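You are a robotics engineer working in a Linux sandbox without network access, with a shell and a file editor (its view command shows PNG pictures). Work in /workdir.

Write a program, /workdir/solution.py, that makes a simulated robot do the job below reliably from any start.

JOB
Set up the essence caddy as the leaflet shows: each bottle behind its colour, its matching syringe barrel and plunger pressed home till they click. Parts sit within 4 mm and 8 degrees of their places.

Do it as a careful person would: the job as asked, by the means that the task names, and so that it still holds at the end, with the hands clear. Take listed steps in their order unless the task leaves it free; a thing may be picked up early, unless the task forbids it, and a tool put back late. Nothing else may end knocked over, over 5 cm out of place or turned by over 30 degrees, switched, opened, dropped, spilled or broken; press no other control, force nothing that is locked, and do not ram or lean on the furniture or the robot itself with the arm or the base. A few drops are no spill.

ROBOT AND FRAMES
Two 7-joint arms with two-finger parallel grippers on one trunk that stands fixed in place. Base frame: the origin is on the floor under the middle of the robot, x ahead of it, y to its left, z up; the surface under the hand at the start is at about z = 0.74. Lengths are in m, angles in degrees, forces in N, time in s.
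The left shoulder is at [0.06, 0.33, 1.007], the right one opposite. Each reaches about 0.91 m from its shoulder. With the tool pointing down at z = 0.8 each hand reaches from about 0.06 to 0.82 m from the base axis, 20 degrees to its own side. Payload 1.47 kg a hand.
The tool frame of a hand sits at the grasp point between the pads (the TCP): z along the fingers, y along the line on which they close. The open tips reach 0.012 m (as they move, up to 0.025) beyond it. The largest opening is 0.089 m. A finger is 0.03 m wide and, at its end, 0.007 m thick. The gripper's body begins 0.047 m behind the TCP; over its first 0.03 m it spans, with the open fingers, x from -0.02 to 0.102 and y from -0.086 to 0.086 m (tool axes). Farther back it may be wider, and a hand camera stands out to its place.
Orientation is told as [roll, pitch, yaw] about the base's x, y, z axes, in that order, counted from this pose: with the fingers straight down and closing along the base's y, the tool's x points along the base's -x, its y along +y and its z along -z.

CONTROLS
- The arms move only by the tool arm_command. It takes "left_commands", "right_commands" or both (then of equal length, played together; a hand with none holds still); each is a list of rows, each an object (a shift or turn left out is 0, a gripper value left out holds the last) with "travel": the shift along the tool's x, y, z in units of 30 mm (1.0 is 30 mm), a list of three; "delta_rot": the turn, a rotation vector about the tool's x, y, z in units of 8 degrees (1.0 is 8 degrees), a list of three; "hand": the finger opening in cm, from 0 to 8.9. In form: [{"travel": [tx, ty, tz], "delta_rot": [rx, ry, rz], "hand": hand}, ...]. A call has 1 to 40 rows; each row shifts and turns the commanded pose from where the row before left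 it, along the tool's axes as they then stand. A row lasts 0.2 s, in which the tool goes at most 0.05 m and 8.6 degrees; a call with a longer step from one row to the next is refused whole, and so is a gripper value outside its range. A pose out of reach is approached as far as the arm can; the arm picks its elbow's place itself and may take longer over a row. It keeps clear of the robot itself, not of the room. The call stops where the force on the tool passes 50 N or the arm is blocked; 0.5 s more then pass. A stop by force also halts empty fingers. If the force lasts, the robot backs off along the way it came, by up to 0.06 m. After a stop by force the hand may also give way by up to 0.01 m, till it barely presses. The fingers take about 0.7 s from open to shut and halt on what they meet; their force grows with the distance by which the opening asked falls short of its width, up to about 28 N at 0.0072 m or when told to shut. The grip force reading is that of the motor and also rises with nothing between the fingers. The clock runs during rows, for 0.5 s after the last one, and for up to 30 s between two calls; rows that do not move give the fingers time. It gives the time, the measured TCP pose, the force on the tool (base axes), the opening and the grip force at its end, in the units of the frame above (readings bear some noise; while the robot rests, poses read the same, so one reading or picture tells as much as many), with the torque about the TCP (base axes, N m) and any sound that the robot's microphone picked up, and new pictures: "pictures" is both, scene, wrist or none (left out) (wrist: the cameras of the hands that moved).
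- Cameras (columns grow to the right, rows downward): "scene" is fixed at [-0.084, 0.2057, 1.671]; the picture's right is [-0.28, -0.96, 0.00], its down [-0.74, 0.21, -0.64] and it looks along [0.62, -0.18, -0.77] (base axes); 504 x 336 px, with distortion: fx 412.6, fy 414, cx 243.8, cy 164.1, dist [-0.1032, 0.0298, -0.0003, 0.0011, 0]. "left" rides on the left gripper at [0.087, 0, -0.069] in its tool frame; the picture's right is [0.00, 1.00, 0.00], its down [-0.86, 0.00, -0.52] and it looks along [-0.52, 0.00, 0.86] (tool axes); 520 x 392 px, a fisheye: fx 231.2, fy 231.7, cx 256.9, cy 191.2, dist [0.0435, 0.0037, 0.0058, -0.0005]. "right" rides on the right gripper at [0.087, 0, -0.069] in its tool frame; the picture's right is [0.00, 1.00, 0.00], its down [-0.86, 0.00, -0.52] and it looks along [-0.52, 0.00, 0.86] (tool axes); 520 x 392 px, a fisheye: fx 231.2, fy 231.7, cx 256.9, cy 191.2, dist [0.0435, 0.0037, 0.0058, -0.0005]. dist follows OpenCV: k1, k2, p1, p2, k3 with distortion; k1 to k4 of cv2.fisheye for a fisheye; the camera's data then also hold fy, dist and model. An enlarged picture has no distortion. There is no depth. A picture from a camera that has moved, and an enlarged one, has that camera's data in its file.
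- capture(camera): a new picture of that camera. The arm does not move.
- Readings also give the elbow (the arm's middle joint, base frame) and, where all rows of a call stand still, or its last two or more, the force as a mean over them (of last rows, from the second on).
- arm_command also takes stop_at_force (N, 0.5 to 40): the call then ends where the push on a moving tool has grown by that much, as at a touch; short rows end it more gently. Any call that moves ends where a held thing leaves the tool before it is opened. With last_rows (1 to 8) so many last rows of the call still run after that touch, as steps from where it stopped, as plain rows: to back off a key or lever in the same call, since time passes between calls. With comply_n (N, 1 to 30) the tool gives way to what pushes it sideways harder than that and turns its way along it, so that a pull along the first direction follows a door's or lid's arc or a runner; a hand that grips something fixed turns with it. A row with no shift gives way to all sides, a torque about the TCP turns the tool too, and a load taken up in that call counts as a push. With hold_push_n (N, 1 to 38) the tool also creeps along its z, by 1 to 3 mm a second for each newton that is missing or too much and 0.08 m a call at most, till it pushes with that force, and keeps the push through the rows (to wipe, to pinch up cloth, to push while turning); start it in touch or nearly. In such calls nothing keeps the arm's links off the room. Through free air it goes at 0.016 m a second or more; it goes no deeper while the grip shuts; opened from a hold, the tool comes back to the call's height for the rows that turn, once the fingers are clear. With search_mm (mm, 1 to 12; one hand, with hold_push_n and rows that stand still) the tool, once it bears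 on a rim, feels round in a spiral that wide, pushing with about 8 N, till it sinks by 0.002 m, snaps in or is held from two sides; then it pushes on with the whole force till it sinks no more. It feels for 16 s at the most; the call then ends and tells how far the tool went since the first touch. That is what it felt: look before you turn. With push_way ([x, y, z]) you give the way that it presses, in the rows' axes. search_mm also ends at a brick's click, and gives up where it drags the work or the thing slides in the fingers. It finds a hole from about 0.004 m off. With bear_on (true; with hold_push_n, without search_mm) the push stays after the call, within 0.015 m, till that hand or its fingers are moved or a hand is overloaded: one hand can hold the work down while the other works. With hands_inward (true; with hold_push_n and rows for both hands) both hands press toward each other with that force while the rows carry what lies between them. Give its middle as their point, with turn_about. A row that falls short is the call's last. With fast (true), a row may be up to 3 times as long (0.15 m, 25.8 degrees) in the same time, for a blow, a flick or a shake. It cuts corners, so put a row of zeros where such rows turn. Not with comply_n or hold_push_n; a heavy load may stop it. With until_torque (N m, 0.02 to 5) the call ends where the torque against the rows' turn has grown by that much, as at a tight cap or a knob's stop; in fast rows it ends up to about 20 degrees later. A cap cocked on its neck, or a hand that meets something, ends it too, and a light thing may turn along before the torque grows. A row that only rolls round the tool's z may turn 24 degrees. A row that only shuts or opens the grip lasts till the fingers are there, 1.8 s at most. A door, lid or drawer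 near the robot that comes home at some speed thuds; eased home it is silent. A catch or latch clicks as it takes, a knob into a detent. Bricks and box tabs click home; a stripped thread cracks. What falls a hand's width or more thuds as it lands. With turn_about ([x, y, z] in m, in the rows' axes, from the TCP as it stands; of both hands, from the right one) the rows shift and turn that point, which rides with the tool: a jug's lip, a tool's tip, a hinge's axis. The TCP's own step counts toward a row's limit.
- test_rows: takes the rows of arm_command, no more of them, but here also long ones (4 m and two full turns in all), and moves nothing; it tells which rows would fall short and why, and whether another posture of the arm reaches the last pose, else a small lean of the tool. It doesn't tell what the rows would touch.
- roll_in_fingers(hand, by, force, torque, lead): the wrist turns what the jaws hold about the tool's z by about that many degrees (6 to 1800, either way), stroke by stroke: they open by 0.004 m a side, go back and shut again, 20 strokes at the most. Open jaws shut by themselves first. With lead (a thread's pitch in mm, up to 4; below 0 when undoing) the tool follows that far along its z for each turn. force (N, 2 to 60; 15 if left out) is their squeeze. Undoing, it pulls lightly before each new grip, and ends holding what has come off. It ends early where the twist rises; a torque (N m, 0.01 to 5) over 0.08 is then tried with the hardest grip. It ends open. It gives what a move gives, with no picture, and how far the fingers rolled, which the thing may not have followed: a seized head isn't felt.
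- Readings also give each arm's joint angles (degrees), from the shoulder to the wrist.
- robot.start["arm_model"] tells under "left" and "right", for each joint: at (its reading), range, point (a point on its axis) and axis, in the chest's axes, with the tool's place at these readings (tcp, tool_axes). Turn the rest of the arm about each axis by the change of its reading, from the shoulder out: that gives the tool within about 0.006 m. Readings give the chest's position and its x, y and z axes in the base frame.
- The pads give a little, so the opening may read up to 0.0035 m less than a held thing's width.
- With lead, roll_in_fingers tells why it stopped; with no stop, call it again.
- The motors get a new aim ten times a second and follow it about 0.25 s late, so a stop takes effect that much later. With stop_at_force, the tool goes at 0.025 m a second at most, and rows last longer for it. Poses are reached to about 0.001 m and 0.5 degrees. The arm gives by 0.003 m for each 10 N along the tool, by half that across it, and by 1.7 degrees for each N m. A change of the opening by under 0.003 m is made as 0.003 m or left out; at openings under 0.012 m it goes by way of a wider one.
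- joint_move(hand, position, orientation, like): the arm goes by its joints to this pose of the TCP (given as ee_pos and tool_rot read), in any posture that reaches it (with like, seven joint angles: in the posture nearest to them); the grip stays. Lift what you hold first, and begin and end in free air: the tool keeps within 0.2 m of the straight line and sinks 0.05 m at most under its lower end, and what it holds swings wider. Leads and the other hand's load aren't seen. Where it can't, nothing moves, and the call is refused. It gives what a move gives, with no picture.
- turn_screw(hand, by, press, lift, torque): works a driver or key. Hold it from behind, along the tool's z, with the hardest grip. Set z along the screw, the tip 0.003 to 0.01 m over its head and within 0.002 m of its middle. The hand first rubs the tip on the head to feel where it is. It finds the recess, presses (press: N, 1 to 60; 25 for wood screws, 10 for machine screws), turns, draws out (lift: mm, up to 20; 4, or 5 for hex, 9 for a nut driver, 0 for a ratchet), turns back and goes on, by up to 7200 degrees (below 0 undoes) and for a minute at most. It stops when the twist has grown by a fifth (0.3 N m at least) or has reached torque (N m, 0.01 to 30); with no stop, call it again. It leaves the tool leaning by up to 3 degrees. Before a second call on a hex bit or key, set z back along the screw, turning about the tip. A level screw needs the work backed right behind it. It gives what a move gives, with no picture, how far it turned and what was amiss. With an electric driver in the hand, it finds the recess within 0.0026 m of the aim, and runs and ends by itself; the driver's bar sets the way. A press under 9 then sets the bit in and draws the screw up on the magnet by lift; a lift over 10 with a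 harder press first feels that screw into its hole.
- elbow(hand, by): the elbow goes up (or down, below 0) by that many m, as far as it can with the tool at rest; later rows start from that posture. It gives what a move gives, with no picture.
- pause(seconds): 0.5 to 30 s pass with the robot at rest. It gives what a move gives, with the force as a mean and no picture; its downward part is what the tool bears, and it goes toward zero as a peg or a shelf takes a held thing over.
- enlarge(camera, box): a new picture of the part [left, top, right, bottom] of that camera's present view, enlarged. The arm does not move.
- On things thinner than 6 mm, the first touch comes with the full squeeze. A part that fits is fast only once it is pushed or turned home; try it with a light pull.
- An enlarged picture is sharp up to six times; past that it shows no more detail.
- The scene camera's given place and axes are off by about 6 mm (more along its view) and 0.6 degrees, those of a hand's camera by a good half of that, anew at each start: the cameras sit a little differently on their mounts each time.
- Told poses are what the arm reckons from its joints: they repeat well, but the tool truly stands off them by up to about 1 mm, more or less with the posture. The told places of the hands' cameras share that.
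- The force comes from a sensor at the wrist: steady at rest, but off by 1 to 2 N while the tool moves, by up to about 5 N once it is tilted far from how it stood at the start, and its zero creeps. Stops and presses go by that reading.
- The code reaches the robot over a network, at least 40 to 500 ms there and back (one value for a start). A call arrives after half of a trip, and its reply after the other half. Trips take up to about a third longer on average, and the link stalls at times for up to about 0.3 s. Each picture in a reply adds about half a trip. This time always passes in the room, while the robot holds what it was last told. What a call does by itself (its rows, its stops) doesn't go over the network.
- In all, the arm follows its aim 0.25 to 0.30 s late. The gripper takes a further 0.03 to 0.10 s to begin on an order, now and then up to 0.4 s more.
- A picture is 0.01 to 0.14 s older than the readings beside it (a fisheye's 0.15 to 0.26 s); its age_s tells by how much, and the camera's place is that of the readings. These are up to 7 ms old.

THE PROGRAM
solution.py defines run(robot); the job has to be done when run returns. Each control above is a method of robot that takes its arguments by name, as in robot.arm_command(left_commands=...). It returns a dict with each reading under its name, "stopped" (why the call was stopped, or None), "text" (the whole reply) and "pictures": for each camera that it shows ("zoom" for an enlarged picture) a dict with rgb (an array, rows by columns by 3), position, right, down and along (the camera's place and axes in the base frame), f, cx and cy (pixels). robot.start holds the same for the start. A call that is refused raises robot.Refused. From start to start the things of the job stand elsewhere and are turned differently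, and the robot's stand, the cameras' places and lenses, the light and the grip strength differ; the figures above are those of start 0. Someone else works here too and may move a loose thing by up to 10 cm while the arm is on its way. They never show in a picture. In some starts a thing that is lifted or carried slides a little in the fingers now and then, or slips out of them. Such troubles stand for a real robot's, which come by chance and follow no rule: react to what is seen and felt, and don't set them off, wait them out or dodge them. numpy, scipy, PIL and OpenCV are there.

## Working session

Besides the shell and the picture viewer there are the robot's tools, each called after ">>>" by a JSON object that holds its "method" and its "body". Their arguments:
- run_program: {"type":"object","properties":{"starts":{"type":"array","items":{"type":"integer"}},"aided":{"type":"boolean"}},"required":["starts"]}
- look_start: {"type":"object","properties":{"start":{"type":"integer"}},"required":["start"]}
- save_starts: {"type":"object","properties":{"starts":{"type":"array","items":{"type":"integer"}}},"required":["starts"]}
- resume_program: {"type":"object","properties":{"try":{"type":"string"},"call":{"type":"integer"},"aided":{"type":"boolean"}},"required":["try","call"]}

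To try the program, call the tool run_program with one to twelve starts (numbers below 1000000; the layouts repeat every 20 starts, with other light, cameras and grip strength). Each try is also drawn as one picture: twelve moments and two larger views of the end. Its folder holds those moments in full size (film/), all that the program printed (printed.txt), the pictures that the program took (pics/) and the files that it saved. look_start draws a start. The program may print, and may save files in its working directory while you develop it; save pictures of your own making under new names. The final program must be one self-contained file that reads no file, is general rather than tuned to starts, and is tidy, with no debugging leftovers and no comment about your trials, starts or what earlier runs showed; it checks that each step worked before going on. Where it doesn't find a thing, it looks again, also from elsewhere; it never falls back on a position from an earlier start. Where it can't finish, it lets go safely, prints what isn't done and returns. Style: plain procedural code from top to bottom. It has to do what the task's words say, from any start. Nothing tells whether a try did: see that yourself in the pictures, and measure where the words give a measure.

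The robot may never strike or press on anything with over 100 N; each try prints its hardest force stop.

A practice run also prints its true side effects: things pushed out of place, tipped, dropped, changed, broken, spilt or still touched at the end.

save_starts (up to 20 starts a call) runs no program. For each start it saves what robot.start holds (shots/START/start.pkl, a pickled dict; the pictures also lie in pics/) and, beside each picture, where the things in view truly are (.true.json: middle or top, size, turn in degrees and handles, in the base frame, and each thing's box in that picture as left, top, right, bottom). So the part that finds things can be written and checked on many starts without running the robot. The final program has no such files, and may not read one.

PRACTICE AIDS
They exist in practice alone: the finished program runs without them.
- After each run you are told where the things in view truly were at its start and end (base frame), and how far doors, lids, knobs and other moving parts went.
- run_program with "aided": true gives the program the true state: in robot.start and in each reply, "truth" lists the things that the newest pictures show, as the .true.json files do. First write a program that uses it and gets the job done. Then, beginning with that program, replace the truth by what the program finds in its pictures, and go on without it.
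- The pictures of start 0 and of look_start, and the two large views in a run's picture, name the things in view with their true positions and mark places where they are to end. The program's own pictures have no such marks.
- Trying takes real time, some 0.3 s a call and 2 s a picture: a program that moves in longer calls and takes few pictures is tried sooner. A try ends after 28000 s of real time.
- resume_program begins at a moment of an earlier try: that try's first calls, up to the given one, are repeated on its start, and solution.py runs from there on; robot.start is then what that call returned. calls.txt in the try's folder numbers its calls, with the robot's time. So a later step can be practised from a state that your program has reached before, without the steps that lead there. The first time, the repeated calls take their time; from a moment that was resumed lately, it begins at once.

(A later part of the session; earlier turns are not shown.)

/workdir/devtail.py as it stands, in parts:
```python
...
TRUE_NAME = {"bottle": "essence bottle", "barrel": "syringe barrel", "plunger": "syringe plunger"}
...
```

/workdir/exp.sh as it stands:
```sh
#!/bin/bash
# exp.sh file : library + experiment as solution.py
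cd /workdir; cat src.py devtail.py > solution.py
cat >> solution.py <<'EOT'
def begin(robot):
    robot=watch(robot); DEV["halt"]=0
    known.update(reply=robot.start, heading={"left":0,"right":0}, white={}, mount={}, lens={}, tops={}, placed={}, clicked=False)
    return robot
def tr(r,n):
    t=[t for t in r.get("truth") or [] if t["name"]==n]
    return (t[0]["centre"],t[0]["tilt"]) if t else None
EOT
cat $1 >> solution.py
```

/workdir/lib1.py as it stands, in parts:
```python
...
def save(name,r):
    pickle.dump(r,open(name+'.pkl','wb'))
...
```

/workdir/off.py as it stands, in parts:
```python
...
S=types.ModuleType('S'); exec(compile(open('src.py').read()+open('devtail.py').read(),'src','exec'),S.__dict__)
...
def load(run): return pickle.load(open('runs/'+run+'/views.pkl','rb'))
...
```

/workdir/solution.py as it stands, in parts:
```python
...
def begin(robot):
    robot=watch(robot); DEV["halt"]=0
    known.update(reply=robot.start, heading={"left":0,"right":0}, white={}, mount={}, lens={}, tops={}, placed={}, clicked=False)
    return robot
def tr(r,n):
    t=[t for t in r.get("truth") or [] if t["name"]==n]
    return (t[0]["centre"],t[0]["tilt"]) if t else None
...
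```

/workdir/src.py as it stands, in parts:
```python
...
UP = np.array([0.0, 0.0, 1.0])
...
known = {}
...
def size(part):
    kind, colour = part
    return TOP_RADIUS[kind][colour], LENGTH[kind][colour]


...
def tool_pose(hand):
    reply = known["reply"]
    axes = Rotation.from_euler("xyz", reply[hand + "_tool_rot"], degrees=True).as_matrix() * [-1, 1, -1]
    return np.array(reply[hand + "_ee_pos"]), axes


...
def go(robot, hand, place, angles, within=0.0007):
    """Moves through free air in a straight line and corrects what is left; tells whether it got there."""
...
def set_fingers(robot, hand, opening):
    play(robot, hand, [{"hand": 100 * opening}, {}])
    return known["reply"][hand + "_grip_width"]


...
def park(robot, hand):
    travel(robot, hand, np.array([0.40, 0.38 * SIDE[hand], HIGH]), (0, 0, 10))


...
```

```bash
cd /workdir; cat off.py sv.py t_s.py e1.py; ls runs; ls runs/014_start48 runs/014_start48/* | head -80
```

```text
# offline helpers: the solution's functions on kept views
import pickle,glob,cv2,numpy as np,types,sys
S=types.ModuleType('S'); exec(compile(open('src.py').read()+open('devtail.py').read(),'src','exec'),S.__dict__)
S.known.update(placed={},tops={})
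def view(d,mount=None):
    c=d['pic']; rgb=cv2.imdecode(d['png'],1) if 'png' in d else c['rgb']
    v=dict(tool=d['tool'],fisheye=c.get('dist'),middle=(c['cx'],c['cy']),focal=(c['f'],c.get('fy',c['f'])),maps=S.colour_maps(rgb,d['white']),rgb=rgb,dev=dict(tags=[]))
    S.seat_camera(v,d['mount'] if mount is None else mount); return v
def load(run): return pickle.load(open('runs/'+run+'/views.pkl','rb'))
def surveys():
    "yields name, hand, views, truth"
    from data import RUNS,load as l0
    CAL=pickle.load(open('cal_tool.pkl','rb'))
    for run in RUNS:
        D=l0(run)
        for h in ('left','right'):
            m,w=CAL[run,h]; m=np.r_[S.CAMERA_AXES@m[:3],m[3:]]
            yield run[5:],h,[view(dict(e,white=w,mount=m)) for e in D['log'] if e['hand']==h and e['tag']=='survey'],D['truth']
    for f in sorted(glob.glob('runs/*/views.pkl')):
        V=pickle.load(open(f,'rb'))
        for h in ('left','right'):
            L=[d for d in V[2:] if d['hand']==h and 'dist' in d['pic']][:4]
            if len(L)==4 and L[-1]['truth']:
                m=[d for d in V if d['hand']==h][-1]['mount']
                yield f.split('/')[1],h,[view(d,m) for d in L],L[-1]['truth']
# sv.py run [cols scale] idx... : montage of kept views
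import sys,pickle,cv2,numpy as np
from PIL import Image,ImageDraw
V=pickle.load(open('runs/'+sys.argv[1]+'/views.pkl','rb'))
if len(sys.argv)==2:
    for i,v in enumerate(V): print(i,'#%d'%v['call'],v['hand'],v['pic'].get('model','zoom'),[t[:2] for t in v['tags']])
    sys.exit()
cols,sc=int(sys.argv[2]),float(sys.argv[3]); idx=[]
for a in sys.argv[4:]:
    if '-' in a: p,q=a.split('-'); idx+=range(int(p),min(int(q)+1,len(V)))
    elif a.isdigit(): idx.append(int(a))
    elif a[0]=='#': idx+=[i for i,v in enumerate(V) if v['call']==int(a[1:])]
    else: idx+=[i for i,v in enumerate(V) if any(t[0]==a for t in v['tags'])]
w=int(520*sc); M=Image.new('RGB',(w*cols,w*-(-len(idx)//cols)))
for k,i in enumerate(idx):
    im=Image.fromarray(cv2.imdecode(V[i]['png'],1)); im=im.resize((int(im.width*sc),int(im.height*sc)),Image.LANCZOS)
    M.paste(im,(k%cols*w,k//cols*w)); ImageDraw.Draw(M).text((k%cols*w+3,k//cols*w+3),'%d #%d'%(i,V[i]['call']),fill=(255,255,0))
M.save('a.png')
from off import *
kinds=sys.argv[1].split(','); pat=sys.argv[2] if len(sys.argv)>2 else ''
for name,h,V,T in surveys():
    if name<pat: continue
    S.DEV['truth']=T
    for kind in kinds:
        if S.HAND_FOR[kind]!=h: continue
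        s=''
        for k in S.COLOURS:
            S.DEV['log'].clear()
            P=S.spot_part(V,(kind,k),(0.55,0.2*S.SIDE[h]),(0.42,0.42)); t=T.get(k+' '+S.TRUE_NAME[kind])
            s+=' | '+' '.join('%s(%d)'%(l.split(') ')[1][:4],np.linalg.norm(p[:2]-t['centre'][:2])*1000) for l,p in zip(S.DEV['log'],P))
        print(name,kind,s)
def run(robot):
    robot=begin(robot); h='left'; R=tool_pose(h)[1]
    for i in range(16):
        r=robot.arm_command(left_commands=[{'travel':(R.T@UP*0.006/0.03).tolist()}],pictures='wrist')
        print(r['time'],r[h+'_ee_pos'][2],r[h+'_grip_width'],r[h+'_grasp_force'],r[h+'_contact_force'],tr(r,'orange essence bottle'),(r['stopped'] or '')[:60],r.get('heard'))
        if r[h+'_grip_width']<0.005: break
    r=robot.capture(camera=h); print(tr(r,'orange essence bottle'))
002_start1
003_start9
004_start9
005_start9
006_start9
007_start18
008_start9
009_start9
010_start13
011_start20
011_start24
011_start26
011_start27
011_start30
011_start35
011_start38
011_start8
012_start29
013_start29
013_start40
013_start41
013_start42
014_start42
014_start43
014_start44
014_start45
014_start46
014_start47
014_start48
014_start50
015_start48
runs/014_start48/calls.txt
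runs/014_start48/film.png
runs/014_start48/log.txt
runs/014_start48/printed.txt
runs/014_start48/solution.py
runs/014_start48/views.pkl

runs/014_start48:
calls.txt
film
film.png
log.txt
pics
printed.txt
solution.py
views.pkl

runs/014_start48/film:
00_0s.png
01_8s.png
02_20s.png
03_26s.png
04_31s.png
05_44s.png
06_49s.png
07_64s.png
08_74s.png
09_82s.png
10_88s.png
11_88s.png

runs/014_start48/pics:
000_left.json
000_left.png
000_right.json
000_right.png
000_scene.json
000_scene.png
008_right.json
008_right.png
010_right.json
010_right.png
013_right.json
013_right.png
015_right.json
015_right.png
018_zoom.json
018_zoom.png
020_zoom.json
020_zoom.png
023_zoom.json
023_zoom.png
027_left.json
027_left.png
029_left.json
029_left.png
031_left.json
031_left.png
034_left.json
034_left.png
036_zoom.json
036_zoom.png
039_zoom.json
039_zoom.png
041_zoom.json
041_zoom.png
044_zoom.json
044_zoom.png
048_left.json
048_left.png
051_left.json
051_left.png
053_left.json
053_left.png
055_left.json
055_left.png
058_zoom.json
058_zoom.png
066_left.json
066_left.png
```

```bash
cd /workdir; tail -22 runs/014_start48/calls.txt | cut -c1-150; grep -v "^ " runs/014_start48/log.txt | head -5; cut -c1-200 runs/014_start48/log.txt | grep -E "plan|top|grip|MOVED|!" ; echo; sed -n '70,90p' runs/014_start42/calls.txt | cut -c1-150;  cut -c1-200 runs/014_start42/log.txt | grep -E "plan|top \(|grip \(|MOVED|!"; head -30 truths.txt | cut -c1-220
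```

```text
37 60.6 s arm_command
38 62.2 s arm_command
39 62.4 s capture
40 64.3 s arm_command
41 64.5 s capture
42 66.8 s arm_command
43 67.0 s capture
44 69.0 s arm_command
45 69.1 s capture
46 74.0 s arm_command
47 74.2 s enlarge
48 75.7 s arm_command
49 77.0 s arm_command
50 78.3 s arm_command
51 81.5 s arm_command
52 82.8 s arm_command
53 84.7 s arm_command
54 84.9 s capture
55 85.1 s capture
56 85.3 s capture
57 88.0 s pause
58 88.2 s capture
left_ee_pos: [0.4524, 0.4091, 0.883]
left_tool_rot: [-0.1, 15.2, -168.6]
left_contact_force: [0.1, 0.0, -0.2]
left_torque: [-0.01, -0.01, -0.01]
left_grip_width: 0.0
 52.0 #33 plan ('bottle', 'orange') cost 0.0 [[7.0, 0.0, 15.0], [-35.0, 0.0, 15.0]]
 57.8 #34 TRUTH MOVED orange essence bottle [0.517, 0.391, 0.784] [0.454, 0.41, 0.784]
 57.8 #35 top ('bottle', 'orange') score 0.00 share 0.00 ERR [ 30.5 -53.5  -0. ] true tilt 0
 69.0 #45 plan ('bottle', 'orange') cost 0.0 [[11.0, 0.0, 15.0], [-35.0, 0.0, 15.0]]
 74.0 #47 top ('bottle', 'orange') score 1.00 share 1.00 ERR [ 0.3 -0.4 -0. ] true tilt 0
 82.8 #52 grip ('bottle', 'orange') 0.0269
 84.7 #53     ! stopped in row 7 (left hand): the held thing left the tool None
left_grip_width: 0.0
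right_grip_width: 0.0887
stopped in row 7 (left hand): the held thing left the tool; the commanded pose is now the measured one
    return play(robot, hand, rows + [{}], **({"stop_at_force": touch} if touch else {}))

70 128.7 s arm_command
71 130.1 s arm_command
72 132.1 s arm_command
73 133.7 s arm_command
74 137.5 s arm_command
75 137.8 s enlarge
76 139.2 s arm_command
77 140.7 s arm_command
78 142.1 s arm_command
79 143.6 s arm_command
80 147.1 s arm_command
81 148.5 s arm_command
82 150.7 s arm_command
83 152.5 s arm_command
84 152.9 s capture
85 153.3 s capture
86 153.8 s capture
87 156.7 s pause
88 157.0 s capture
 57.1 #32 plan ('bottle', 'orange') cost 0.0 [[10.0, 0.0, 15.0], [-48.0, 0.0, 15.0]]
 63.7 #34 top ('bottle', 'orange') score 1.00 share 1.00 ERR [-1.2  0.2 -0. ] true tilt 0
 75.2 #40 grip ('bottle', 'orange') 0.0263
 95.4 #51     ! stopped in row 11 (left hand): the force on the tool changed by as much as was asked None
 98.8 #53 plan ('bottle', 'blue') cost 0.5 [[-61.0, 0.0, 15.0], [-43.0, 0.0, 15.0]]
103.1 #56 top ('bottle', 'blue') score 1.00 share 1.00 ERR [-0.5  1.  -0. ] true tilt 0
112.6 #61 grip ('bottle', 'blue') 0.0269
128.7 #70     ! stopped in row 11 (left hand): the force on the tool changed by as much as was asked None
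132.1 #72 plan ('bottle', 'red') cost 2.6 [[66.0, 0.0, 15.0], [-45.0, 0.0, 15.0]]
137.5 #75 top ('bottle', 'red') score 1.00 share 1.00 ERR [ 0.1 -0.5 -0. ] true tilt 0
148.5 #81 grip ('bottle', 'red') 0.0269
152.5 #83     ! stopped in row 4 (left hand): the held thing left the tool thud
== 0 [0.4692, 0.6443, 1.028] [0.4567, -0.2086, 1.0327] [0.0, 0.0, 0.0] [0.0, 0.0, 0.0] [0.0002, -0.0, 1.007] [-0.084   0.2057  1.671 ] [ 0.6172 -0.1794 -0.7661]
    marble essence caddy [0.602, 0.009, 0.755] [0.226, 0.088, 0.03] -146.0 [0.74, 0.77]
    red essence bottle [0.675, 0.174, 0.784] [0.045, 0.045, 0.088] -143.0 [0.74, 0.828]
    blue essence bottle [0.729, 0.125, 0.784] [0.045, 0.045, 0.088] -128.0 [0.74, 0.828]
    orange essence bottle [0.843, 0.151, 0.784] [0.045, 0.045, 0.088] 112.0 [0.74, 0.828]
    red syringe barrel [0.392, -0.147, 0.782] [0.024, 0.023, 0.072] -103.0 [0.746, 0.818]
    red syringe plunger [0.443, -0.159, 0.785] [0.018, 0.018, 0.078] -103.0 [0.746, 0.824]
    blue syringe barrel [0.382, -0.192, 0.79] [0.027, 0.026, 0.088] -103.0 [0.746, 0.834]
    blue syringe plunger [0.454, -0.115, 0.793] [0.021, 0.021, 0.094] -103.0 [0.746, 0.84]
    orange syringe barrel [0.403, -0.103, 0.796] [0.032, 0.03, 0.1] -103.0 [0.746, 0.846]
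    orange syringe plunger [0.432, -0.204, 0.799] [0.026, 0.026, 0.106] -103.0 [0.746, 0.852]
    syringe block [0.418, -0.153, 0.76] [0.134, 0.094, 0.04] -103.0 [0.74, 0.78]
    essence caddy leaflet [0.703, -0.158, 0.873] [0.42, 0.193, 0.265] -136.0 [0.74, 1.005]
== 1 [0.455, 0.0855, 1.0146] [0.4375, -0.3059, 1.0521] [-0.1, 0.0, 0.1] [0.0, 0.0, 0.1] [0.0, 0.0, 1.0071] [-0.1329 -0.4826  1.4154] [ 0.6037  0.5252 -0.5998]
    marble essence caddy [0.437, 0.013, 0.755] [0.226, 0.088, 0.03] -88.0 [0.74, 0.77]
    red essence bottle [0.305, 0.227, 0.784] [0.045, 0.045, 0.088] -82.0 [0.74, 0.828]
    blue essence bottle [0.441, 0.185, 0.784] [0.045, 0.045, 0.088] -57.0 [0.74, 0.828]
    orange essence bottle [0.322, 0.311, 0.784] [0.045, 0.045, 0.088] 136.0 [0.74, 0.828]
    red syringe barrel [0.355, -0.186, 0.782] [0.024, 0.023, 0.072] -119.0 [0.746, 0.818]
    red syringe plunger [0.401, -0.211, 0.785] [0.018, 0.018, 0.078] -119.0 [0.746, 0.824]
    blue syringe barrel [0.333, -0.226, 0.79] [0.027, 0.026, 0.088] -119.0 [0.746, 0.834]
    blue syringe plunger [0.423, -0.171, 0.793] [0.021, 0.021, 0.094] -119.0 [0.746, 0.84]
    orange syringe barrel [0.378, -0.145, 0.796] [0.032, 0.03, 0.1] -119.0 [0.746, 0.846]
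    orange syringe plunger [0.378, -0.251, 0.799] [0.026, 0.026, 0.106] -119.0 [0.746, 0.852]
    essence caddy leaflet [0.607, -0.019, 0.873] [0.42, 0.193, 0.265] -91.0 [0.74, 1.005]
    syringe block [0.378, -0.198, 0.76] [0.134, 0.094, 0.04] -119.0 [0.74, 0.78]
== 2 [0.371, 0.1255, 1.0844] [0.4191, -0.1969, 1.0109] [0.0, 0.0, 0.0] [0.0, 0.0, 0.1] [-0.0, -0.0002, 1.007] [ 0.0183 -0.4292  1.5145] [ 0.3411  0.5446 -0.7662]
    marble essence caddy [0.364, 0.038, 0.755] [0.226, 0.088, 0.03] -84.0 [0.74, 0.77]
    red essence bottle [0.307, 0.219, 0.784] [0.045, 0.045, 0.088] 157.0 [0.74, 0.828]
    blue essence bottle [0.383, 0.204, 0.784] [0.045, 0.045, 0.088] 70.0 [0.74, 0.828]
```

```bash
cd /workdir; cat > e1.py <<'EOF'
def run(robot):
    robot=begin(robot); h='left'
    TILT=0; DEPTH=0.036
    t=[t for t in robot.start["truth"] if t["name"]=='orange essence bottle'][0]
    top=np.array(t["centre"])+[0,0,0.044]; ang=(11,0,TILT)
    set_fingers(robot,h,0.062)
    go(robot,h,top+0.05*UP,ang); go(robot,h,top-DEPTH*UP,ang)
    print(set_fingers(robot,h,0))
    R=tool_pose(h)[1]
    for i in range(16):
        r=robot.arm_command(left_commands=[{'travel':(R.T@UP*0.012/0.03).tolist()}],pictures='wrist')
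        print(r['time'],r[h+'_ee_pos'][2],r[h+'_grip_width'],r[h+'_grasp_force'],r[h+'_contact_force'],tr(r,'orange essence bottle'),(r['stopped'] or '')[:60],r.get('heard'))
        if r[h+'_grip_width']<0.005: break
    robot.pause(seconds=1)
    r=robot.capture(camera=h); print(tr(r,'orange essence bottle'))
EOF
./exp.sh e1.py
```

```text
(no output)
```

>>> {"method": "resume_program", "body": {"try": "014_start48", "call": 47, "aided": true}}

```text
start 48: the program ran to its end; ended at 100 s after 24 calls; force stops 0; side effects: essence orange is still touched; picture: runs/016_start48/film.png
truly, at the start (base frame, m): marble essence caddy middle [0.549, 0.05, 0.755], turned -83.0 degrees; red essence bottle middle [0.527, 0.296, 0.784], turned -63.0 degrees; blue essence bottle middle [0.527, 0.216, 0.784], turned -101.0 degrees; orange essence bottle middle [0.517, 0.391, 0.784], turned -59.0 degrees; red syringe barrel middle [0.496, -0.169, 0.782], turned -100.0 degrees; red syringe plunger middle [0.548, -0.178, 0.785], turned -100.0 degrees; blue syringe barrel middle [0.489, -0.214, 0.79], turned -100.0 degrees; blue syringe plunger middle [0.555, -0.132, 0.793], turned -100.0 degrees; orange syringe barrel middle [0.504, -0.124, 0.796], turned -100.0 degrees; orange syringe plunger middle [0.54, -0.223, 0.799], turned -100.0 degrees; syringe block middle [0.522, -0.173, 0.76], turned -100.0 degrees; essence caddy leaflet middle [0.743, 0.071, 0.873], turned -92.0 degrees
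truly, at the end (base frame, m): marble essence caddy middle [0.549, 0.05, 0.755], turned -83.0 degrees; red essence bottle middle [0.527, 0.296, 0.784], turned -63.0 degrees; blue essence bottle middle [0.527, 0.216, 0.784], turned -101.0 degrees; orange essence bottle middle [0.453, 0.408, 0.936], turned -62.0 degrees; red syringe barrel middle [0.496, -0.169, 0.782], turned -100.0 degrees; red syringe plunger middle [0.548, -0.178, 0.785], turned -100.0 degrees; blue syringe barrel middle [0.489, -0.214, 0.79], turned -100.0 degrees; blue syringe plunger middle [0.555, -0.132, 0.793], turned -100.0 degrees; orange syringe barrel middle [0.504, -0.124, 0.796], turned -100.0 degrees; orange syringe plunger middle [0.54, -0.223, 0.799], turned -100.0 degrees; scrap tray middle [0.495, 0.53, 0.752], turned -90.0 degrees; white spray pump middle [0.605, 0.58, 0.802], turned -90.0 degrees; pump block middle [0.605, 0.58, 0.786], turned -90.0 degrees; perfume flacon middle [0.59, 0.72, 0.787], turned -90.0 degrees; syringe block middle [0.522, -0.173, 0.76], turned -100.0 degrees
0.0445
83.2 0.8045 0.0445 22.3 [0.0, 0.1, -0.8] ([0.454, 0.409, 0.796], 0)  None
84.3 0.8162 0.0445 23.2 [-0.1, -0.1, -1.2] ([0.454, 0.409, 0.808], 0)  None
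85.3 0.8284 0.0411 2.3 [0.1, 0.0, 0.2] ([0.454, 0.406, 0.784], 0)  None
86.2 0.8401 0.0269 22.5 [0.0, 0.3, -0.9] ([0.453, 0.409, 0.792], 1)  None
87.2 0.8524 0.0269 22.9 [-0.1, -0.5, -0.9] ([0.454, 0.409, 0.804], 1)  None
88.1 0.8644 0.0269 23.3 [-0.2, -0.1, -1.2] ([0.454, 0.409, 0.817], 1)  None
89.0 0.8763 0.0269 23.0 [0.4, 0.2, -1.3] ([0.453, 0.409, 0.829], 1)  None
90.0 0.8886 0.0269 23.1 [0.5, 0.4, -1.1] ([0.454, 0.409, 0.841], 1)  None
91.0 0.9 0.0269 22.7 [0.0, 0.1, -1.0] ([0.453, 0.408, 0.852], 1)  None
92.0 0.9126 0.0269 22.8 [0.3, 0.1, -1.2] ([0.454, 0.409, 0.864], 1)  None
92.9 0.9252 0.0269 23.0 [0.4, 0.2, -1.6] ([0.453, 0.408, 0.877], 1)  None
93.8 0.9366 0.0269 22.9 [-0.3, 0.1, -1.5] ([0.453, 0.408, 0.889], 1)  None
94.8 0.9487 0.0269 22.3 [0.3, -0.3, -1.0] ([0.454, 0.408, 0.901], 1)  None
95.7 0.9605 0.0269 22.9 [0.0, 0.3, -1.4] ([0.453, 0.408, 0.913], 1)  None
96.7 0.9732 0.0269 23.2 [-0.1, 0.3, -1.3] ([0.453, 0.409, 0.925], 1)  None
97.6 0.9845 0.0269 23.2 [0.1, 0.0, -0.9] ([0.453, 0.408, 0.936], 1)  None
([0.453, 0.408, 0.936], 1)
```

```bash
cd /workdir; cat > t_h.py <<'EOF'
from off import *
for f in sorted(glob.glob('runs/*/views.pkl')):
    V=pickle.load(open(f,'rb')); s=''
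    for d in V:
        for t in d['tags']:
            if t[0]=='held':
                part,top=t[1],t[2]; T=d['truth'].get(part[1]+' '+S.TRUE_NAME[part[0]])
                if T: s+=' %s%s %s t%d'%(part[0][:2],part[1][0],np.round((top-[0,0,S.size(part)[1]/2]-T['centre'])*1000).astype(int).tolist(),T['tilt'])
    print(f.split('/')[1],s)
EOF
python3 t_h.py; python3 - <<'EOF'
import re,numpy as np
cur=None
for l in open('/workdir/truths.txt'):
    if l.startswith('=='): cur=l.split()[1]; print(); print(cur,end=': ')
    elif 'bottle' in l or 'essence caddy [' in l or 'syringe block' in l:
        v=eval(re.search(r'\[.*?\]',l).group()); yaw=l.split(']')[2].split()[0]
        print(l.split()[0][0]+'(%.2f,%.2f%s)'%(v[0],v[1],' '+yaw if 'bottle' not in l else ''),end=' ')
EOF
```

```text
012_start29  boo [-1, 1, 0] t0 boo [0, 1, 0] t0
013_start29  boo [-1, 1, 0] t0 boo [-1, 0, 0] t1 bob [-1, -1, 0] t0 bob [0, -1, 0] t1 bor [-1, 0, 0] t0 bor [0, 0, 0] t1 bao [0, 0, 0] t1 bao [-1, 0, 0] t1 bab [0, 1, 0] t0 bab [-1, 0, 0] t0 bar [0, 0, 0] t0 bar [0, 1, 0] t0 plo [0, 0, 0] t0 plo [-1, 0, 0] t1 plb [-1, 0, 0] t0 plb [0, 0, 0] t0 plr [-1, 0, 0] t0 plr [0, 0, 0] t1
013_start40  boo [-1, 1, 0] t0 boo [0, 1, 0] t1 bob [0, 1, 0] t0 bob [0, 1, 0] t0 bor [-1, 1, 0] t0 bor [0, 0, 0] t0 bao [1, 1, 0] t0 bao [1, 1, 0] t0 bab [1, 0, 0] t0 bab [1, 1, 0] t1 bar [1, 0, 0] t0 bar [1, 1, 0] t0 plo [1, 1, 0] t0 plo [1, 1, 0] t1 plb [1, 0, 0] t0 plb [1, 1, 0] t0 plr [0, 1, 0] t1 plr [0, 0, 0] t1
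013_start41  boo [0, 0, 0] t0 boo [-1, 0, 0] t0 bob [-1, 0, 0] t0 bob [0, 0, 0] t1 bor [0, 1, 0] t0 bor [-1, 0, -1] t1 bao [0, 0, 0] t0 bao [-1, 0, 0] t0 bab [0, 1, 0] t0 bab [-1, 1, 0] t1 bar [0, 1, 0] t0 bar [0, 0, 1] t1 plo [0, 0, 0] t0 plo [-1, 0, 0] t0 plb [0, 0, 0] t0 plb [0, 1, 1] t0 plr [1, 1, 0] t0 plr [0, 1, 0] t1
013_start42 
014_start42  boo [0, 1, 0] t1 bob [0, 1, 0] t0
014_start43  boo [0, 0, 0] t1 bob [0, 0, 0] t0 bor [0, 0, 0] t0 bao [0, 0, 0] t1 bab [-1, -1, 0] t0 bar [0, -1, -1] t2 plo [-1, 0, -1] t0 plb [0, -1, 0] t0 plr [-1, -1, 0] t1
014_start44  boo [107, -284, 46] t0 bob [0, -1, 0] t0 bor [0, 0, 0] t0
014_start45  boo [-21, -316, 46] t0 bob [0, 0, 0] t0 bor [-1, 0, 0] t1
014_start46  boo [-1, 0, -1] t0 bob [-2, -1, -1] t1 bor [0, 0, 0] t0 bao [0, 0, -1] t0 bab [0, 0, 0] t0 bar [0, 1, 0] t0 plo [-1, -1, 0] t0 plb [-1, -1, 0] t0 plr [0, 0, 0] t0
014_start47  boo [-2, 0, 0] t0 bob [-1, 0, 0] t1 bor [0, 0, 0] t0 bao [-1, 0, 0] t0 bab [0, 0, 0] t0 bar [0, -1, 0] t0 plo [-1, 0, 0] t0 plb [-1, 0, 0] t0 plr [-1, 0, -1] t0
014_start48 
014_start50 

0: m(0.60,0.01 -146.0) r(0.68,0.17) b(0.73,0.12) o(0.84,0.15) s(0.42,-0.15 -103.0) 
1: m(0.44,0.01 -88.0) r(0.30,0.23) b(0.44,0.18) o(0.32,0.31) s(0.38,-0.20 -119.0) 
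2: m(0.36,0.04 -84.0) r(0.31,0.22) b(0.38,0.20) o(0.44,0.40) s(0.37,-0.18 -88.0) 
3: m(0.39,0.11 -117.0) r(0.33,0.29) b(0.40,0.29) o(0.47,0.40) s(0.34,-0.11 -82.0) 
4: m(0.46,0.04 71.0) r(0.36,0.27) b(0.44,0.24) o(0.39,0.34) s(0.47,-0.17 -98.0) 
5: m(0.46,0.04 -98.0) r(0.39,0.26) b(0.47,0.23) o(0.44,0.35) s(0.44,-0.16 -86.0) 
6: m(0.38,0.04 -86.0) r(0.25,0.12) b(0.38,0.21) o(0.33,0.31) s(0.30,-0.17 -101.0) 
7: m(0.38,-0.02 -83.0) r(0.31,0.16) b(0.47,0.17) o(0.36,0.29) s(0.36,-0.24 -62.0) 
8: m(0.55,0.05 -83.0) r(0.53,0.30) b(0.53,0.22) o(0.52,0.39) s(0.52,-0.17 -100.0) 
9: m(0.44,0.04 -87.0) r(0.37,0.26) b(0.44,0.20) o(0.43,0.33) s(0.41,-0.17 -88.0) 
10: m(0.34,0.10 -112.0) r(0.26,0.28) b(0.34,0.29) o(0.43,0.41) s(0.28,-0.12 -87.0) 
11: m(0.42,0.06 -95.0) r(0.40,0.30) b(0.43,0.23) o(0.32,0.35) s(0.41,-0.16 -63.0) 
12: m(0.57,0.04 -98.0) r(0.49,0.22) b(0.59,0.21) o(0.57,0.34) s(0.53,-0.17 -101.0) 
13: m(0.65,0.02 -137.0) r(0.74,0.16) b(0.80,0.10) o(0.89,0.23) s(0.49,-0.15 -161.0) 
14: m(0.40,0.13 -71.0) r(0.30,0.30) b(0.40,0.31) o(0.49,0.41) s(0.36,-0.10 -80.0) 
15: m(0.35,0.16 -92.0) r(0.28,0.37) b(0.38,0.37) o(0.43,0.52) s(0.37,-0.06 -73.0) 
16: m(0.33,0.12 -94.0) r(0.30,0.36) b(0.37,0.35) o(0.35,0.43) s(0.35,-0.12 -85.0) 
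17: m(0.41,0.06 -92.0) r(0.31,0.24) b(0.45,0.22) o(0.47,0.38) s(0.33,-0.14 -91.0) 
18: m(0.65,0.05 -85.0) r(0.63,0.24) b(0.70,0.25) o(0.70,0.34) s(0.65,-0.18 -91.0) 
19: m(0.38,0.00 -86.0) r(0.36,0.20) b(0.45,0.17) o(0.44,0.26) s(0.43,-0.21 -92.0) 
```

```bash
cd /workdir; grep -n "plan\|caddy" runs/014_start48/log.txt | head -8 | cut -c1-160; cat > e1.py <<'EOF'
def run(robot):
    robot=begin(robot); h='right'; name='orange syringe barrel'
    TILT=15; DEPTH=0.003
    top=np.array([0.504, -0.124, 0.846]); ang=(-10,0,TILT)
    park(robot,'left')
    set_fingers(robot,h,0.046)
    go(robot,h,top+0.15*UP,ang);go(robot,h,top+0.04*UP,ang); go(robot,h,top-DEPTH*UP,ang)
    print(set_fingers(robot,h,0))
    R=tool_pose(h)[1]
    for i in range(12):
        r=robot.arm_command(right_commands=[{'travel':(R.T@UP*0.012/0.03).tolist()}],pictures='wrist')
        print(r['time'],r[h+'_ee_pos'][2],r[h+'_grip_width'],r[h+'_grasp_force'],tr(r,name),(r['stopped'] or '')[:60],r.get('heard'))
        if r[h+'_grip_width']<0.005: break
    robot.pause(seconds=1)
    r=robot.capture(camera=h); print(tr(r,name))
EOF
./exp.sh e1.py
```

```text
1: 21.9 #12 spot caddy 0.82 [0.556  0.052  4.8171]
2: 31.5 #18 caddy 3 share 0.96 ERR [-0.1  0.2] -0.4 [-1.5 -1.9 -0.8 -4.2  1.9 -0.8]
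19: 44.0 #27 spot caddy 0.69 [0.552  0.052  4.8171]
20: 52.0 #33 caddy 3 share 0.96 ERR [-0.2  0.2] -0.6 [ 1.4  0.6 -8.  -1.4 -0.8 -0.6]
28: 52.0 #33 plan ('bottle', 'orange') cost 0.0 [[7.0, 0.0, 15.0], [-35.0, 0.0, 15.0]]
38: 69.0 #45 plan ('bottle', 'orange') cost 0.0 [[11.0, 0.0, 15.0], [-35.0, 0.0, 15.0]]
```

>>> {"method": "resume_program", "body": {"try": "014_start48", "call": 32, "aided": true}}

```text
start 48: the program ran to its end; ended at 83 s after 25 calls; force stops 0; side effects: essence barrel orange is still touched; picture: runs/017_start48/film.png
truly, at the start (base frame, m): marble essence caddy middle [0.549, 0.05, 0.755], turned -83.0 degrees; red essence bottle middle [0.527, 0.296, 0.784], turned -63.0 degrees; blue essence bottle middle [0.527, 0.216, 0.784], turned -101.0 degrees; orange essence bottle middle [0.517, 0.391, 0.784], turned -59.0 degrees; red syringe barrel middle [0.496, -0.169, 0.782], turned -100.0 degrees; red syringe plunger middle [0.548, -0.178, 0.785], turned -100.0 degrees; blue syringe barrel middle [0.489, -0.214, 0.79], turned -100.0 degrees; blue syringe plunger middle [0.555, -0.132, 0.793], turned -100.0 degrees; orange syringe barrel middle [0.504, -0.124, 0.796], turned -100.0 degrees; orange syringe plunger middle [0.54, -0.223, 0.799], turned -100.0 degrees; syringe block middle [0.522, -0.173, 0.76], turned -100.0 degrees; essence caddy leaflet middle [0.743, 0.071, 0.873], turned -92.0 degrees
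truly, at the end (base frame, m): marble essence caddy middle [0.549, 0.05, 0.755], turned -83.0 degrees; red essence bottle middle [0.527, 0.296, 0.784], turned -63.0 degrees; blue essence bottle middle [0.527, 0.216, 0.784], turned -101.0 degrees; orange essence bottle middle [0.517, 0.391, 0.784], turned -59.0 degrees; red syringe barrel middle [0.496, -0.169, 0.782], turned -100.0 degrees; red syringe plunger middle [0.547, -0.178, 0.785], turned -100.0 degrees; blue syringe barrel middle [0.489, -0.214, 0.79], turned -100.0 degrees; blue syringe plunger middle [0.555, -0.132, 0.793], turned -100.0 degrees; orange syringe barrel middle [0.502, -0.125, 0.939], turned -100.0 degrees; orange syringe plunger middle [0.54, -0.223, 0.799], turned -100.0 degrees; syringe block middle [0.522, -0.173, 0.76], turned -100.0 degrees; essence caddy leaflet middle [0.743, 0.071, 0.873], turned -92.0 degrees; scrap tray middle [0.495, 0.53, 0.752], turned -90.0 degrees; white spray pump middle [0.605, 0.58, 0.802], turned -90.0 degrees; pump block middle [0.605, 0.58, 0.786], turned -90.0 degrees
0.0309
70.7 0.8543 0.0309 22.8 ([0.503, -0.124, 0.807], 0)  None
71.6 0.8663 0.0309 23.5 ([0.503, -0.124, 0.819], 0)  None
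72.5 0.8782 0.0309 23.0 ([0.503, -0.124, 0.831], 0)  None
73.5 0.8901 0.0309 22.8 ([0.503, -0.124, 0.843], 0)  None
74.4 0.9026 0.0309 23.3 ([0.503, -0.124, 0.855], 0)  None
75.4 0.9148 0.0309 22.6 ([0.503, -0.125, 0.868], 0)  None
76.3 0.9266 0.0309 22.9 ([0.502, -0.124, 0.879], 0)  None
77.2 0.9387 0.0309 22.3 ([0.503, -0.124, 0.892], 0)  None
78.2 0.9508 0.0309 22.3 ([0.503, -0.124, 0.904], 0)  None
79.1 0.9629 0.0309 22.8 ([0.503, -0.124, 0.916], 0)  None
80.1 0.9747 0.0309 22.9 ([0.503, -0.125, 0.928], 0)  None
81.0 0.9863 0.0309 22.5 ([0.502, -0.125, 0.939], 0)  None
([0.502, -0.125, 0.939], 0)
```

```bash
cd /workdir; cat > e1.py <<'EOF'
def run(robot):
    robot=begin(robot); h='left'; name='red essence bottle'
    known["heading"][h]=66
    t=[t for t in robot.start["truth"] if t["name"]==name][0]
    top=np.array(t["centre"])+[0,0,0.044]; ang=(66,0,0)
    set_fingers(robot,h,0.062)
    go(robot,h,top+0.05*UP,ang); go(robot,h,top-0.034*UP,ang)
    print(set_fingers(robot,h,0.037))
    R=tool_pose(h)[1]
    for i in range(8):
        r=robot.arm_command(left_commands=[{'travel':(R.T@UP*0.0125/0.03).tolist()}]*2,pictures='wrist')
        print(r['time'],r[h+'_ee_pos'][2],r[h+'_grip_width'],r[h+'_grasp_force'],r[h+'_contact_force'],tr(r,name),(r['stopped'] or '')[:60],r.get('heard'))
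        if r[h+'_grip_width']<0.04: break
    robot.pause(seconds=1)
    r=robot.capture(camera=h); print(tr(r,name))
EOF
./exp.sh e1.py
```

```text
(no output)
```

>>> {"method": "resume_program", "body": {"try": "014_start42", "call": 75, "aided": true}}

```text
start 42: the program ran to its end; ended at 158 s after 14 calls; force stops 0; side effects: none; picture: runs/018_start42/film.png
truly, at the start (base frame, m): marble essence caddy middle [0.364, 0.038, 0.755], turned -84.0 degrees; red essence bottle middle [0.307, 0.219, 0.784], turned 157.0 degrees; blue essence bottle middle [0.383, 0.204, 0.784], turned 70.0 degrees; orange essence bottle middle [0.443, 0.398, 0.784], turned 90.0 degrees; red syringe barrel middle [0.345, -0.185, 0.782], turned -88.0 degrees; red syringe plunger middle [0.397, -0.183, 0.785], turned -88.0 degrees; blue syringe barrel middle [0.347, -0.231, 0.79], turned -88.0 degrees; blue syringe plunger middle [0.395, -0.137, 0.793], turned -88.0 degrees; orange syringe barrel middle [0.343, -0.139, 0.796], turned -88.0 degrees; orange syringe plunger middle [0.399, -0.229, 0.799], turned -88.0 degrees; syringe block middle [0.371, -0.184, 0.76], turned -88.0 degrees; light switch rocker middle [0.685, 0.1, 1.193], turned to 7.0 degrees (shut -7.0, open 7.0); essence caddy leaflet middle [0.561, 0.06, 0.873], turned -90.0 degrees
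truly, at the end (base frame, m): marble essence caddy middle [0.364, 0.038, 0.755], turned -84.0 degrees; red essence bottle middle [0.376, 0.213, 0.762], turned -78.0 degrees; blue essence bottle middle [0.376, 0.038, 0.792], turned 89.0 degrees; orange essence bottle middle [0.382, -0.033, 0.792], turned 32.0 degrees; red syringe barrel middle [0.345, -0.185, 0.782], turned -88.0 degrees; red syringe plunger middle [0.397, -0.183, 0.785], turned -88.0 degrees; blue syringe barrel middle [0.347, -0.231, 0.79], turned -88.0 degrees; blue syringe plunger middle [0.395, -0.137, 0.793], turned -88.0 degrees; orange syringe barrel middle [0.343, -0.139, 0.796], turned -88.0 degrees; orange syringe plunger middle [0.399, -0.229, 0.799], turned -88.0 degrees; essence caddy leaflet middle [0.561, 0.06, 0.873], turned -90.0 degrees; scrap tray middle [0.295, 0.53, 0.752], turned -90.0 degrees; white spray pump middle [0.405, 0.58, 0.802], turned -90.0 degrees; syringe block middle [0.371, -0.184, 0.76], turned -88.0 degrees; pump block middle [0.405, 0.58, 0.786], turned -90.0 degrees
truly, parts that move: light switch rocker turns from -7 (shut) to 7 (open) degrees: 7 at the start, 7 to 7 on the way, 7 at the end
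0.0445
149.9 0.8192 0.0445 19.7 [0.1, 0.1, -1.3] ([0.308, 0.219, 0.81], 0)  None
151.3 0.8435 0.0445 19.6 [0.3, -0.1, -1.3] ([0.308, 0.219, 0.834], 0)  None
152.7 0.8692 0.0445 19.5 [0.0, 0.1, -1.5] ([0.309, 0.219, 0.86], 0)  None
154.0 0.8937 0.0445 19.0 [0.3, 0.1, -1.3] ([0.308, 0.219, 0.884], 0)  None
155.5 0.9186 0.0367 0.1 [0.2, -0.1, -0.3] ([0.377, 0.231, 0.779], 85) stopped in row 2 (left hand): the held thing left the tool;  thud
([0.376, 0.213, 0.762], 91)
```

```bash
cd /workdir; ls runs/018_start42/pics; python3 - <<'EOF'
from PIL import Image
import glob
f=sorted(glob.glob('/workdir/runs/018_start42/pics/*left.png'))
a=Image.open(f[-1]); b=Image.open(f[-5])
M=Image.new('RGB',(1040,392)); M.paste(b,(0,0)); M.paste(a,(520,0)); M.save('/workdir/a.png')
EOF
```

```text
097_zoom.json
097_zoom.png
106_left.json
106_left.png
107_left.json
107_left.png
108_left.json
108_left.png
109_left.json
109_left.png
111_left.json
111_left.png
113_left.json
113_left.png
```

View /workdir/a.png

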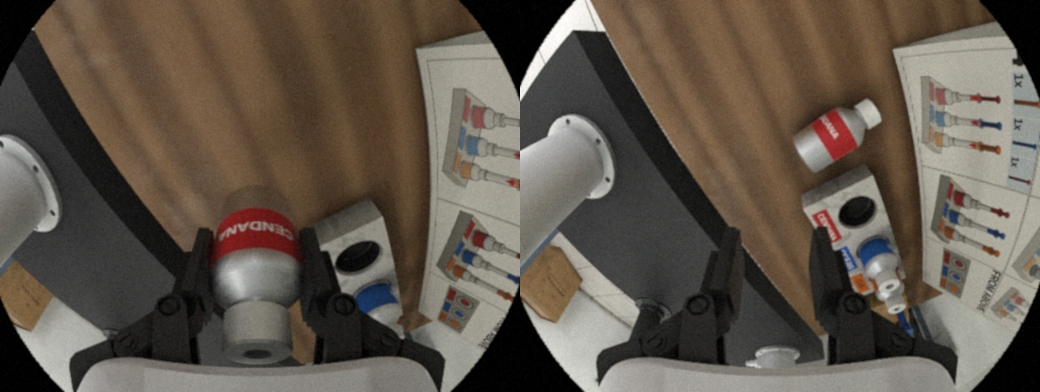

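```bash
cd /workdir; python3 - <<'EOF'
import re,numpy as np
L={};cur=None
for l in open('/workdir/truths.txt'):
    if l.startswith('=='): cur=int(l.split()[1]); L[cur]={}
    else:
        n=l.split('[')[0].strip(); v=[eval(x) for x in re.findall(r'\[.*?\]',l)]; yaw=float(l.split(']')[2].split()[0])
        L[cur][n]=(np.array(v[0]),np.array(v[1]),yaw)
import pickle; pickle.dump(L,open('layouts.pkl','wb'))
R=lambda a:np.array([[np.cos(a),-np.sin(a)],[np.sin(a),np.cos(a)]])
for s,T in L.items():
    c,_,cy=T['marble essence caddy']
    if 'essence caddy leaflet' not in T: print(s,'no leaflet'); continue
    l,sz,ly=T['essence caddy leaflet']; Rl=R(np.radians(ly))
    f=lambda p:((p[:2]-l[:2])@Rl*[1,-1]-[0,sz[1]/2])*1000
    wells=[c[:2]+R(np.radians(cy))@[x,0.011] for x in(-0.072,0,0.072)]
    print(s,'dyaw %d'%(cy-ly),'wells',[f(w).round().astype(int).tolist() for w in wells],'bottles',[f(T[k+' essence bottle'][0]).round().astype(int).tolist() for k in('red','blue','orange') if k+' essence bottle' in T],'block',f(T['syringe block'][0]).round().astype(int).tolist() if 'syringe block' in T else '')
EOF
```

```text
0 dyaw -10 wells [[-112, 70], [-41, 83], [29, 95]] bottles [[-210, 162], [-215, 89], [-315, 29]] block [202, 105]
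1 dyaw 3 wells [[-102, 67], [-30, 63], [42, 59]] bottles [[-241, 210], [-201, 73], [-325, 194]] block [183, 129]
2 dyaw 6 wells [[-51, 97], [21, 90], [92, 82]] bottles [[-159, 158], [-144, 82], [-338, 22]] block [244, 94]
3 dyaw -28 wells [[-80, 83], [-17, 116], [47, 150]] bottles [[-209, 186], [-207, 114], [-310, 45]] block [193, 183]
4 dyaw 160 wells [[113, 136], [46, 112], [-22, 87]] bottles [[-174, 192], [-148, 113], [-245, 159]] block [266, 87]
5 dyaw -10 wells [[-103, 62], [-32, 75], [38, 87]] bottles [[-248, 146], [-215, 76], [-340, 101]] block [169, 114]
6 dyaw 5 wells [[-63, 80], [9, 73], [81, 67]] bottles [[-67, 216], [-164, 86], [-259, 132]] block [224, 153]
7 dyaw 7 wells [[-144, 78], [-72, 70], [-1, 61]] bottles [[-257, 146], [-267, -10], [-379, 96]] block [151, 96]
8 dyaw 9 wells [[-45, 97], [26, 86], [97, 75]] bottles [[-217, 127], [-137, 124], [-312, 141]] block [252, 116]
9 dyaw 3 wells [[-51, 120], [20, 117], [92, 113]] bottles [[-204, 199], [-145, 128], [-268, 132]] block [234, 154]
10 dyaw -22 wells [[-60, 91], [7, 118], [74, 145]] bottles [[-177, 204], [-188, 128], [-306, 36]] block [230, 187]
11 dyaw -7 wells [[-94, 64], [-23, 73], [48, 82]] bottles [[-272, 89], [-198, 66], [-320, 171]] block [191, 101]
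12 no leaflet
13 dyaw -5 wells [[-85, 97], [-13, 103], [59, 109]] bottles [[-176, 135], [-170, 60], [-330, 74]] block [226, 120]
14 dyaw 18 wells [[-84, 119], [-16, 97], [53, 75]] bottles [[-182, 199], [-195, 101], [-291, 6]] block [219, 148]
15 dyaw 1 wells [[-45, 97], [27, 95], [99, 94]] bottles [[-182, 192], [-185, 92], [-334, 52]] block [246, 78]
16 dyaw -5 wells [[-98, 110], [-26, 116], [46, 122]] bottles [[-265, 157], [-258, 82], [-337, 105]] block [212, 110]
17 dyaw -2 wells [[-42, 83], [30, 86], [102, 88]] bottles [[-151, 197], [-133, 60], [-286, 35]] block [231, 173]
18 no leaflet
19 dyaw 4 wells [[-63, 127], [9, 122], [81, 117]] bottles [[-190, 156], [-158, 63], [-246, 73]] block [225, 81]
```

```bash
cd /workdir; cut -c1-150 runs/014_start50/log.txt | head -14; python3 sv.py 014_start50 2 1 2-5
```

```text
 26.3 #12 spot caddy 0.30 [0.344  0.104  4.3284]
 38.6 #18 caddy 3 share 0.95 ERR [-0.  -1.3] -0.4 [-0.4  2.7 -7.3  3.4  3.5  2.6]
 38.6 #18 spot ('barrel', 'orange') 0.25 ERR [ 5.  3. -0.] true tilt 0
 38.6 #18 spot ('barrel', 'blue') 0.19 ERR [ 1.  1. -0.] true tilt 0
 38.6 #18 Traceback (most recent call last):
  File "solution.py", line 775, in run
    real_run(robot)
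    ~~~~~~~~^^^^^^^
  File "solution.py", line 696, in run
    known["tops"][kind, colour] = spot_part(views, (kind, colour), (0.55, 0.2 * SIDE[hand]), (0.42, 0.42))[0]
                                  ~~~~~~~~~~~~~~~~~~~~~~~~~~~~~~~~~~~~~~~~~~~~~~~~~~~~~~~~~~~~~~~~~~~~~~~~^^^
IndexError: list index out of range

 38.6 #18 END calls 18 pictures 9 lowest elbow 1.1518 real 43
```

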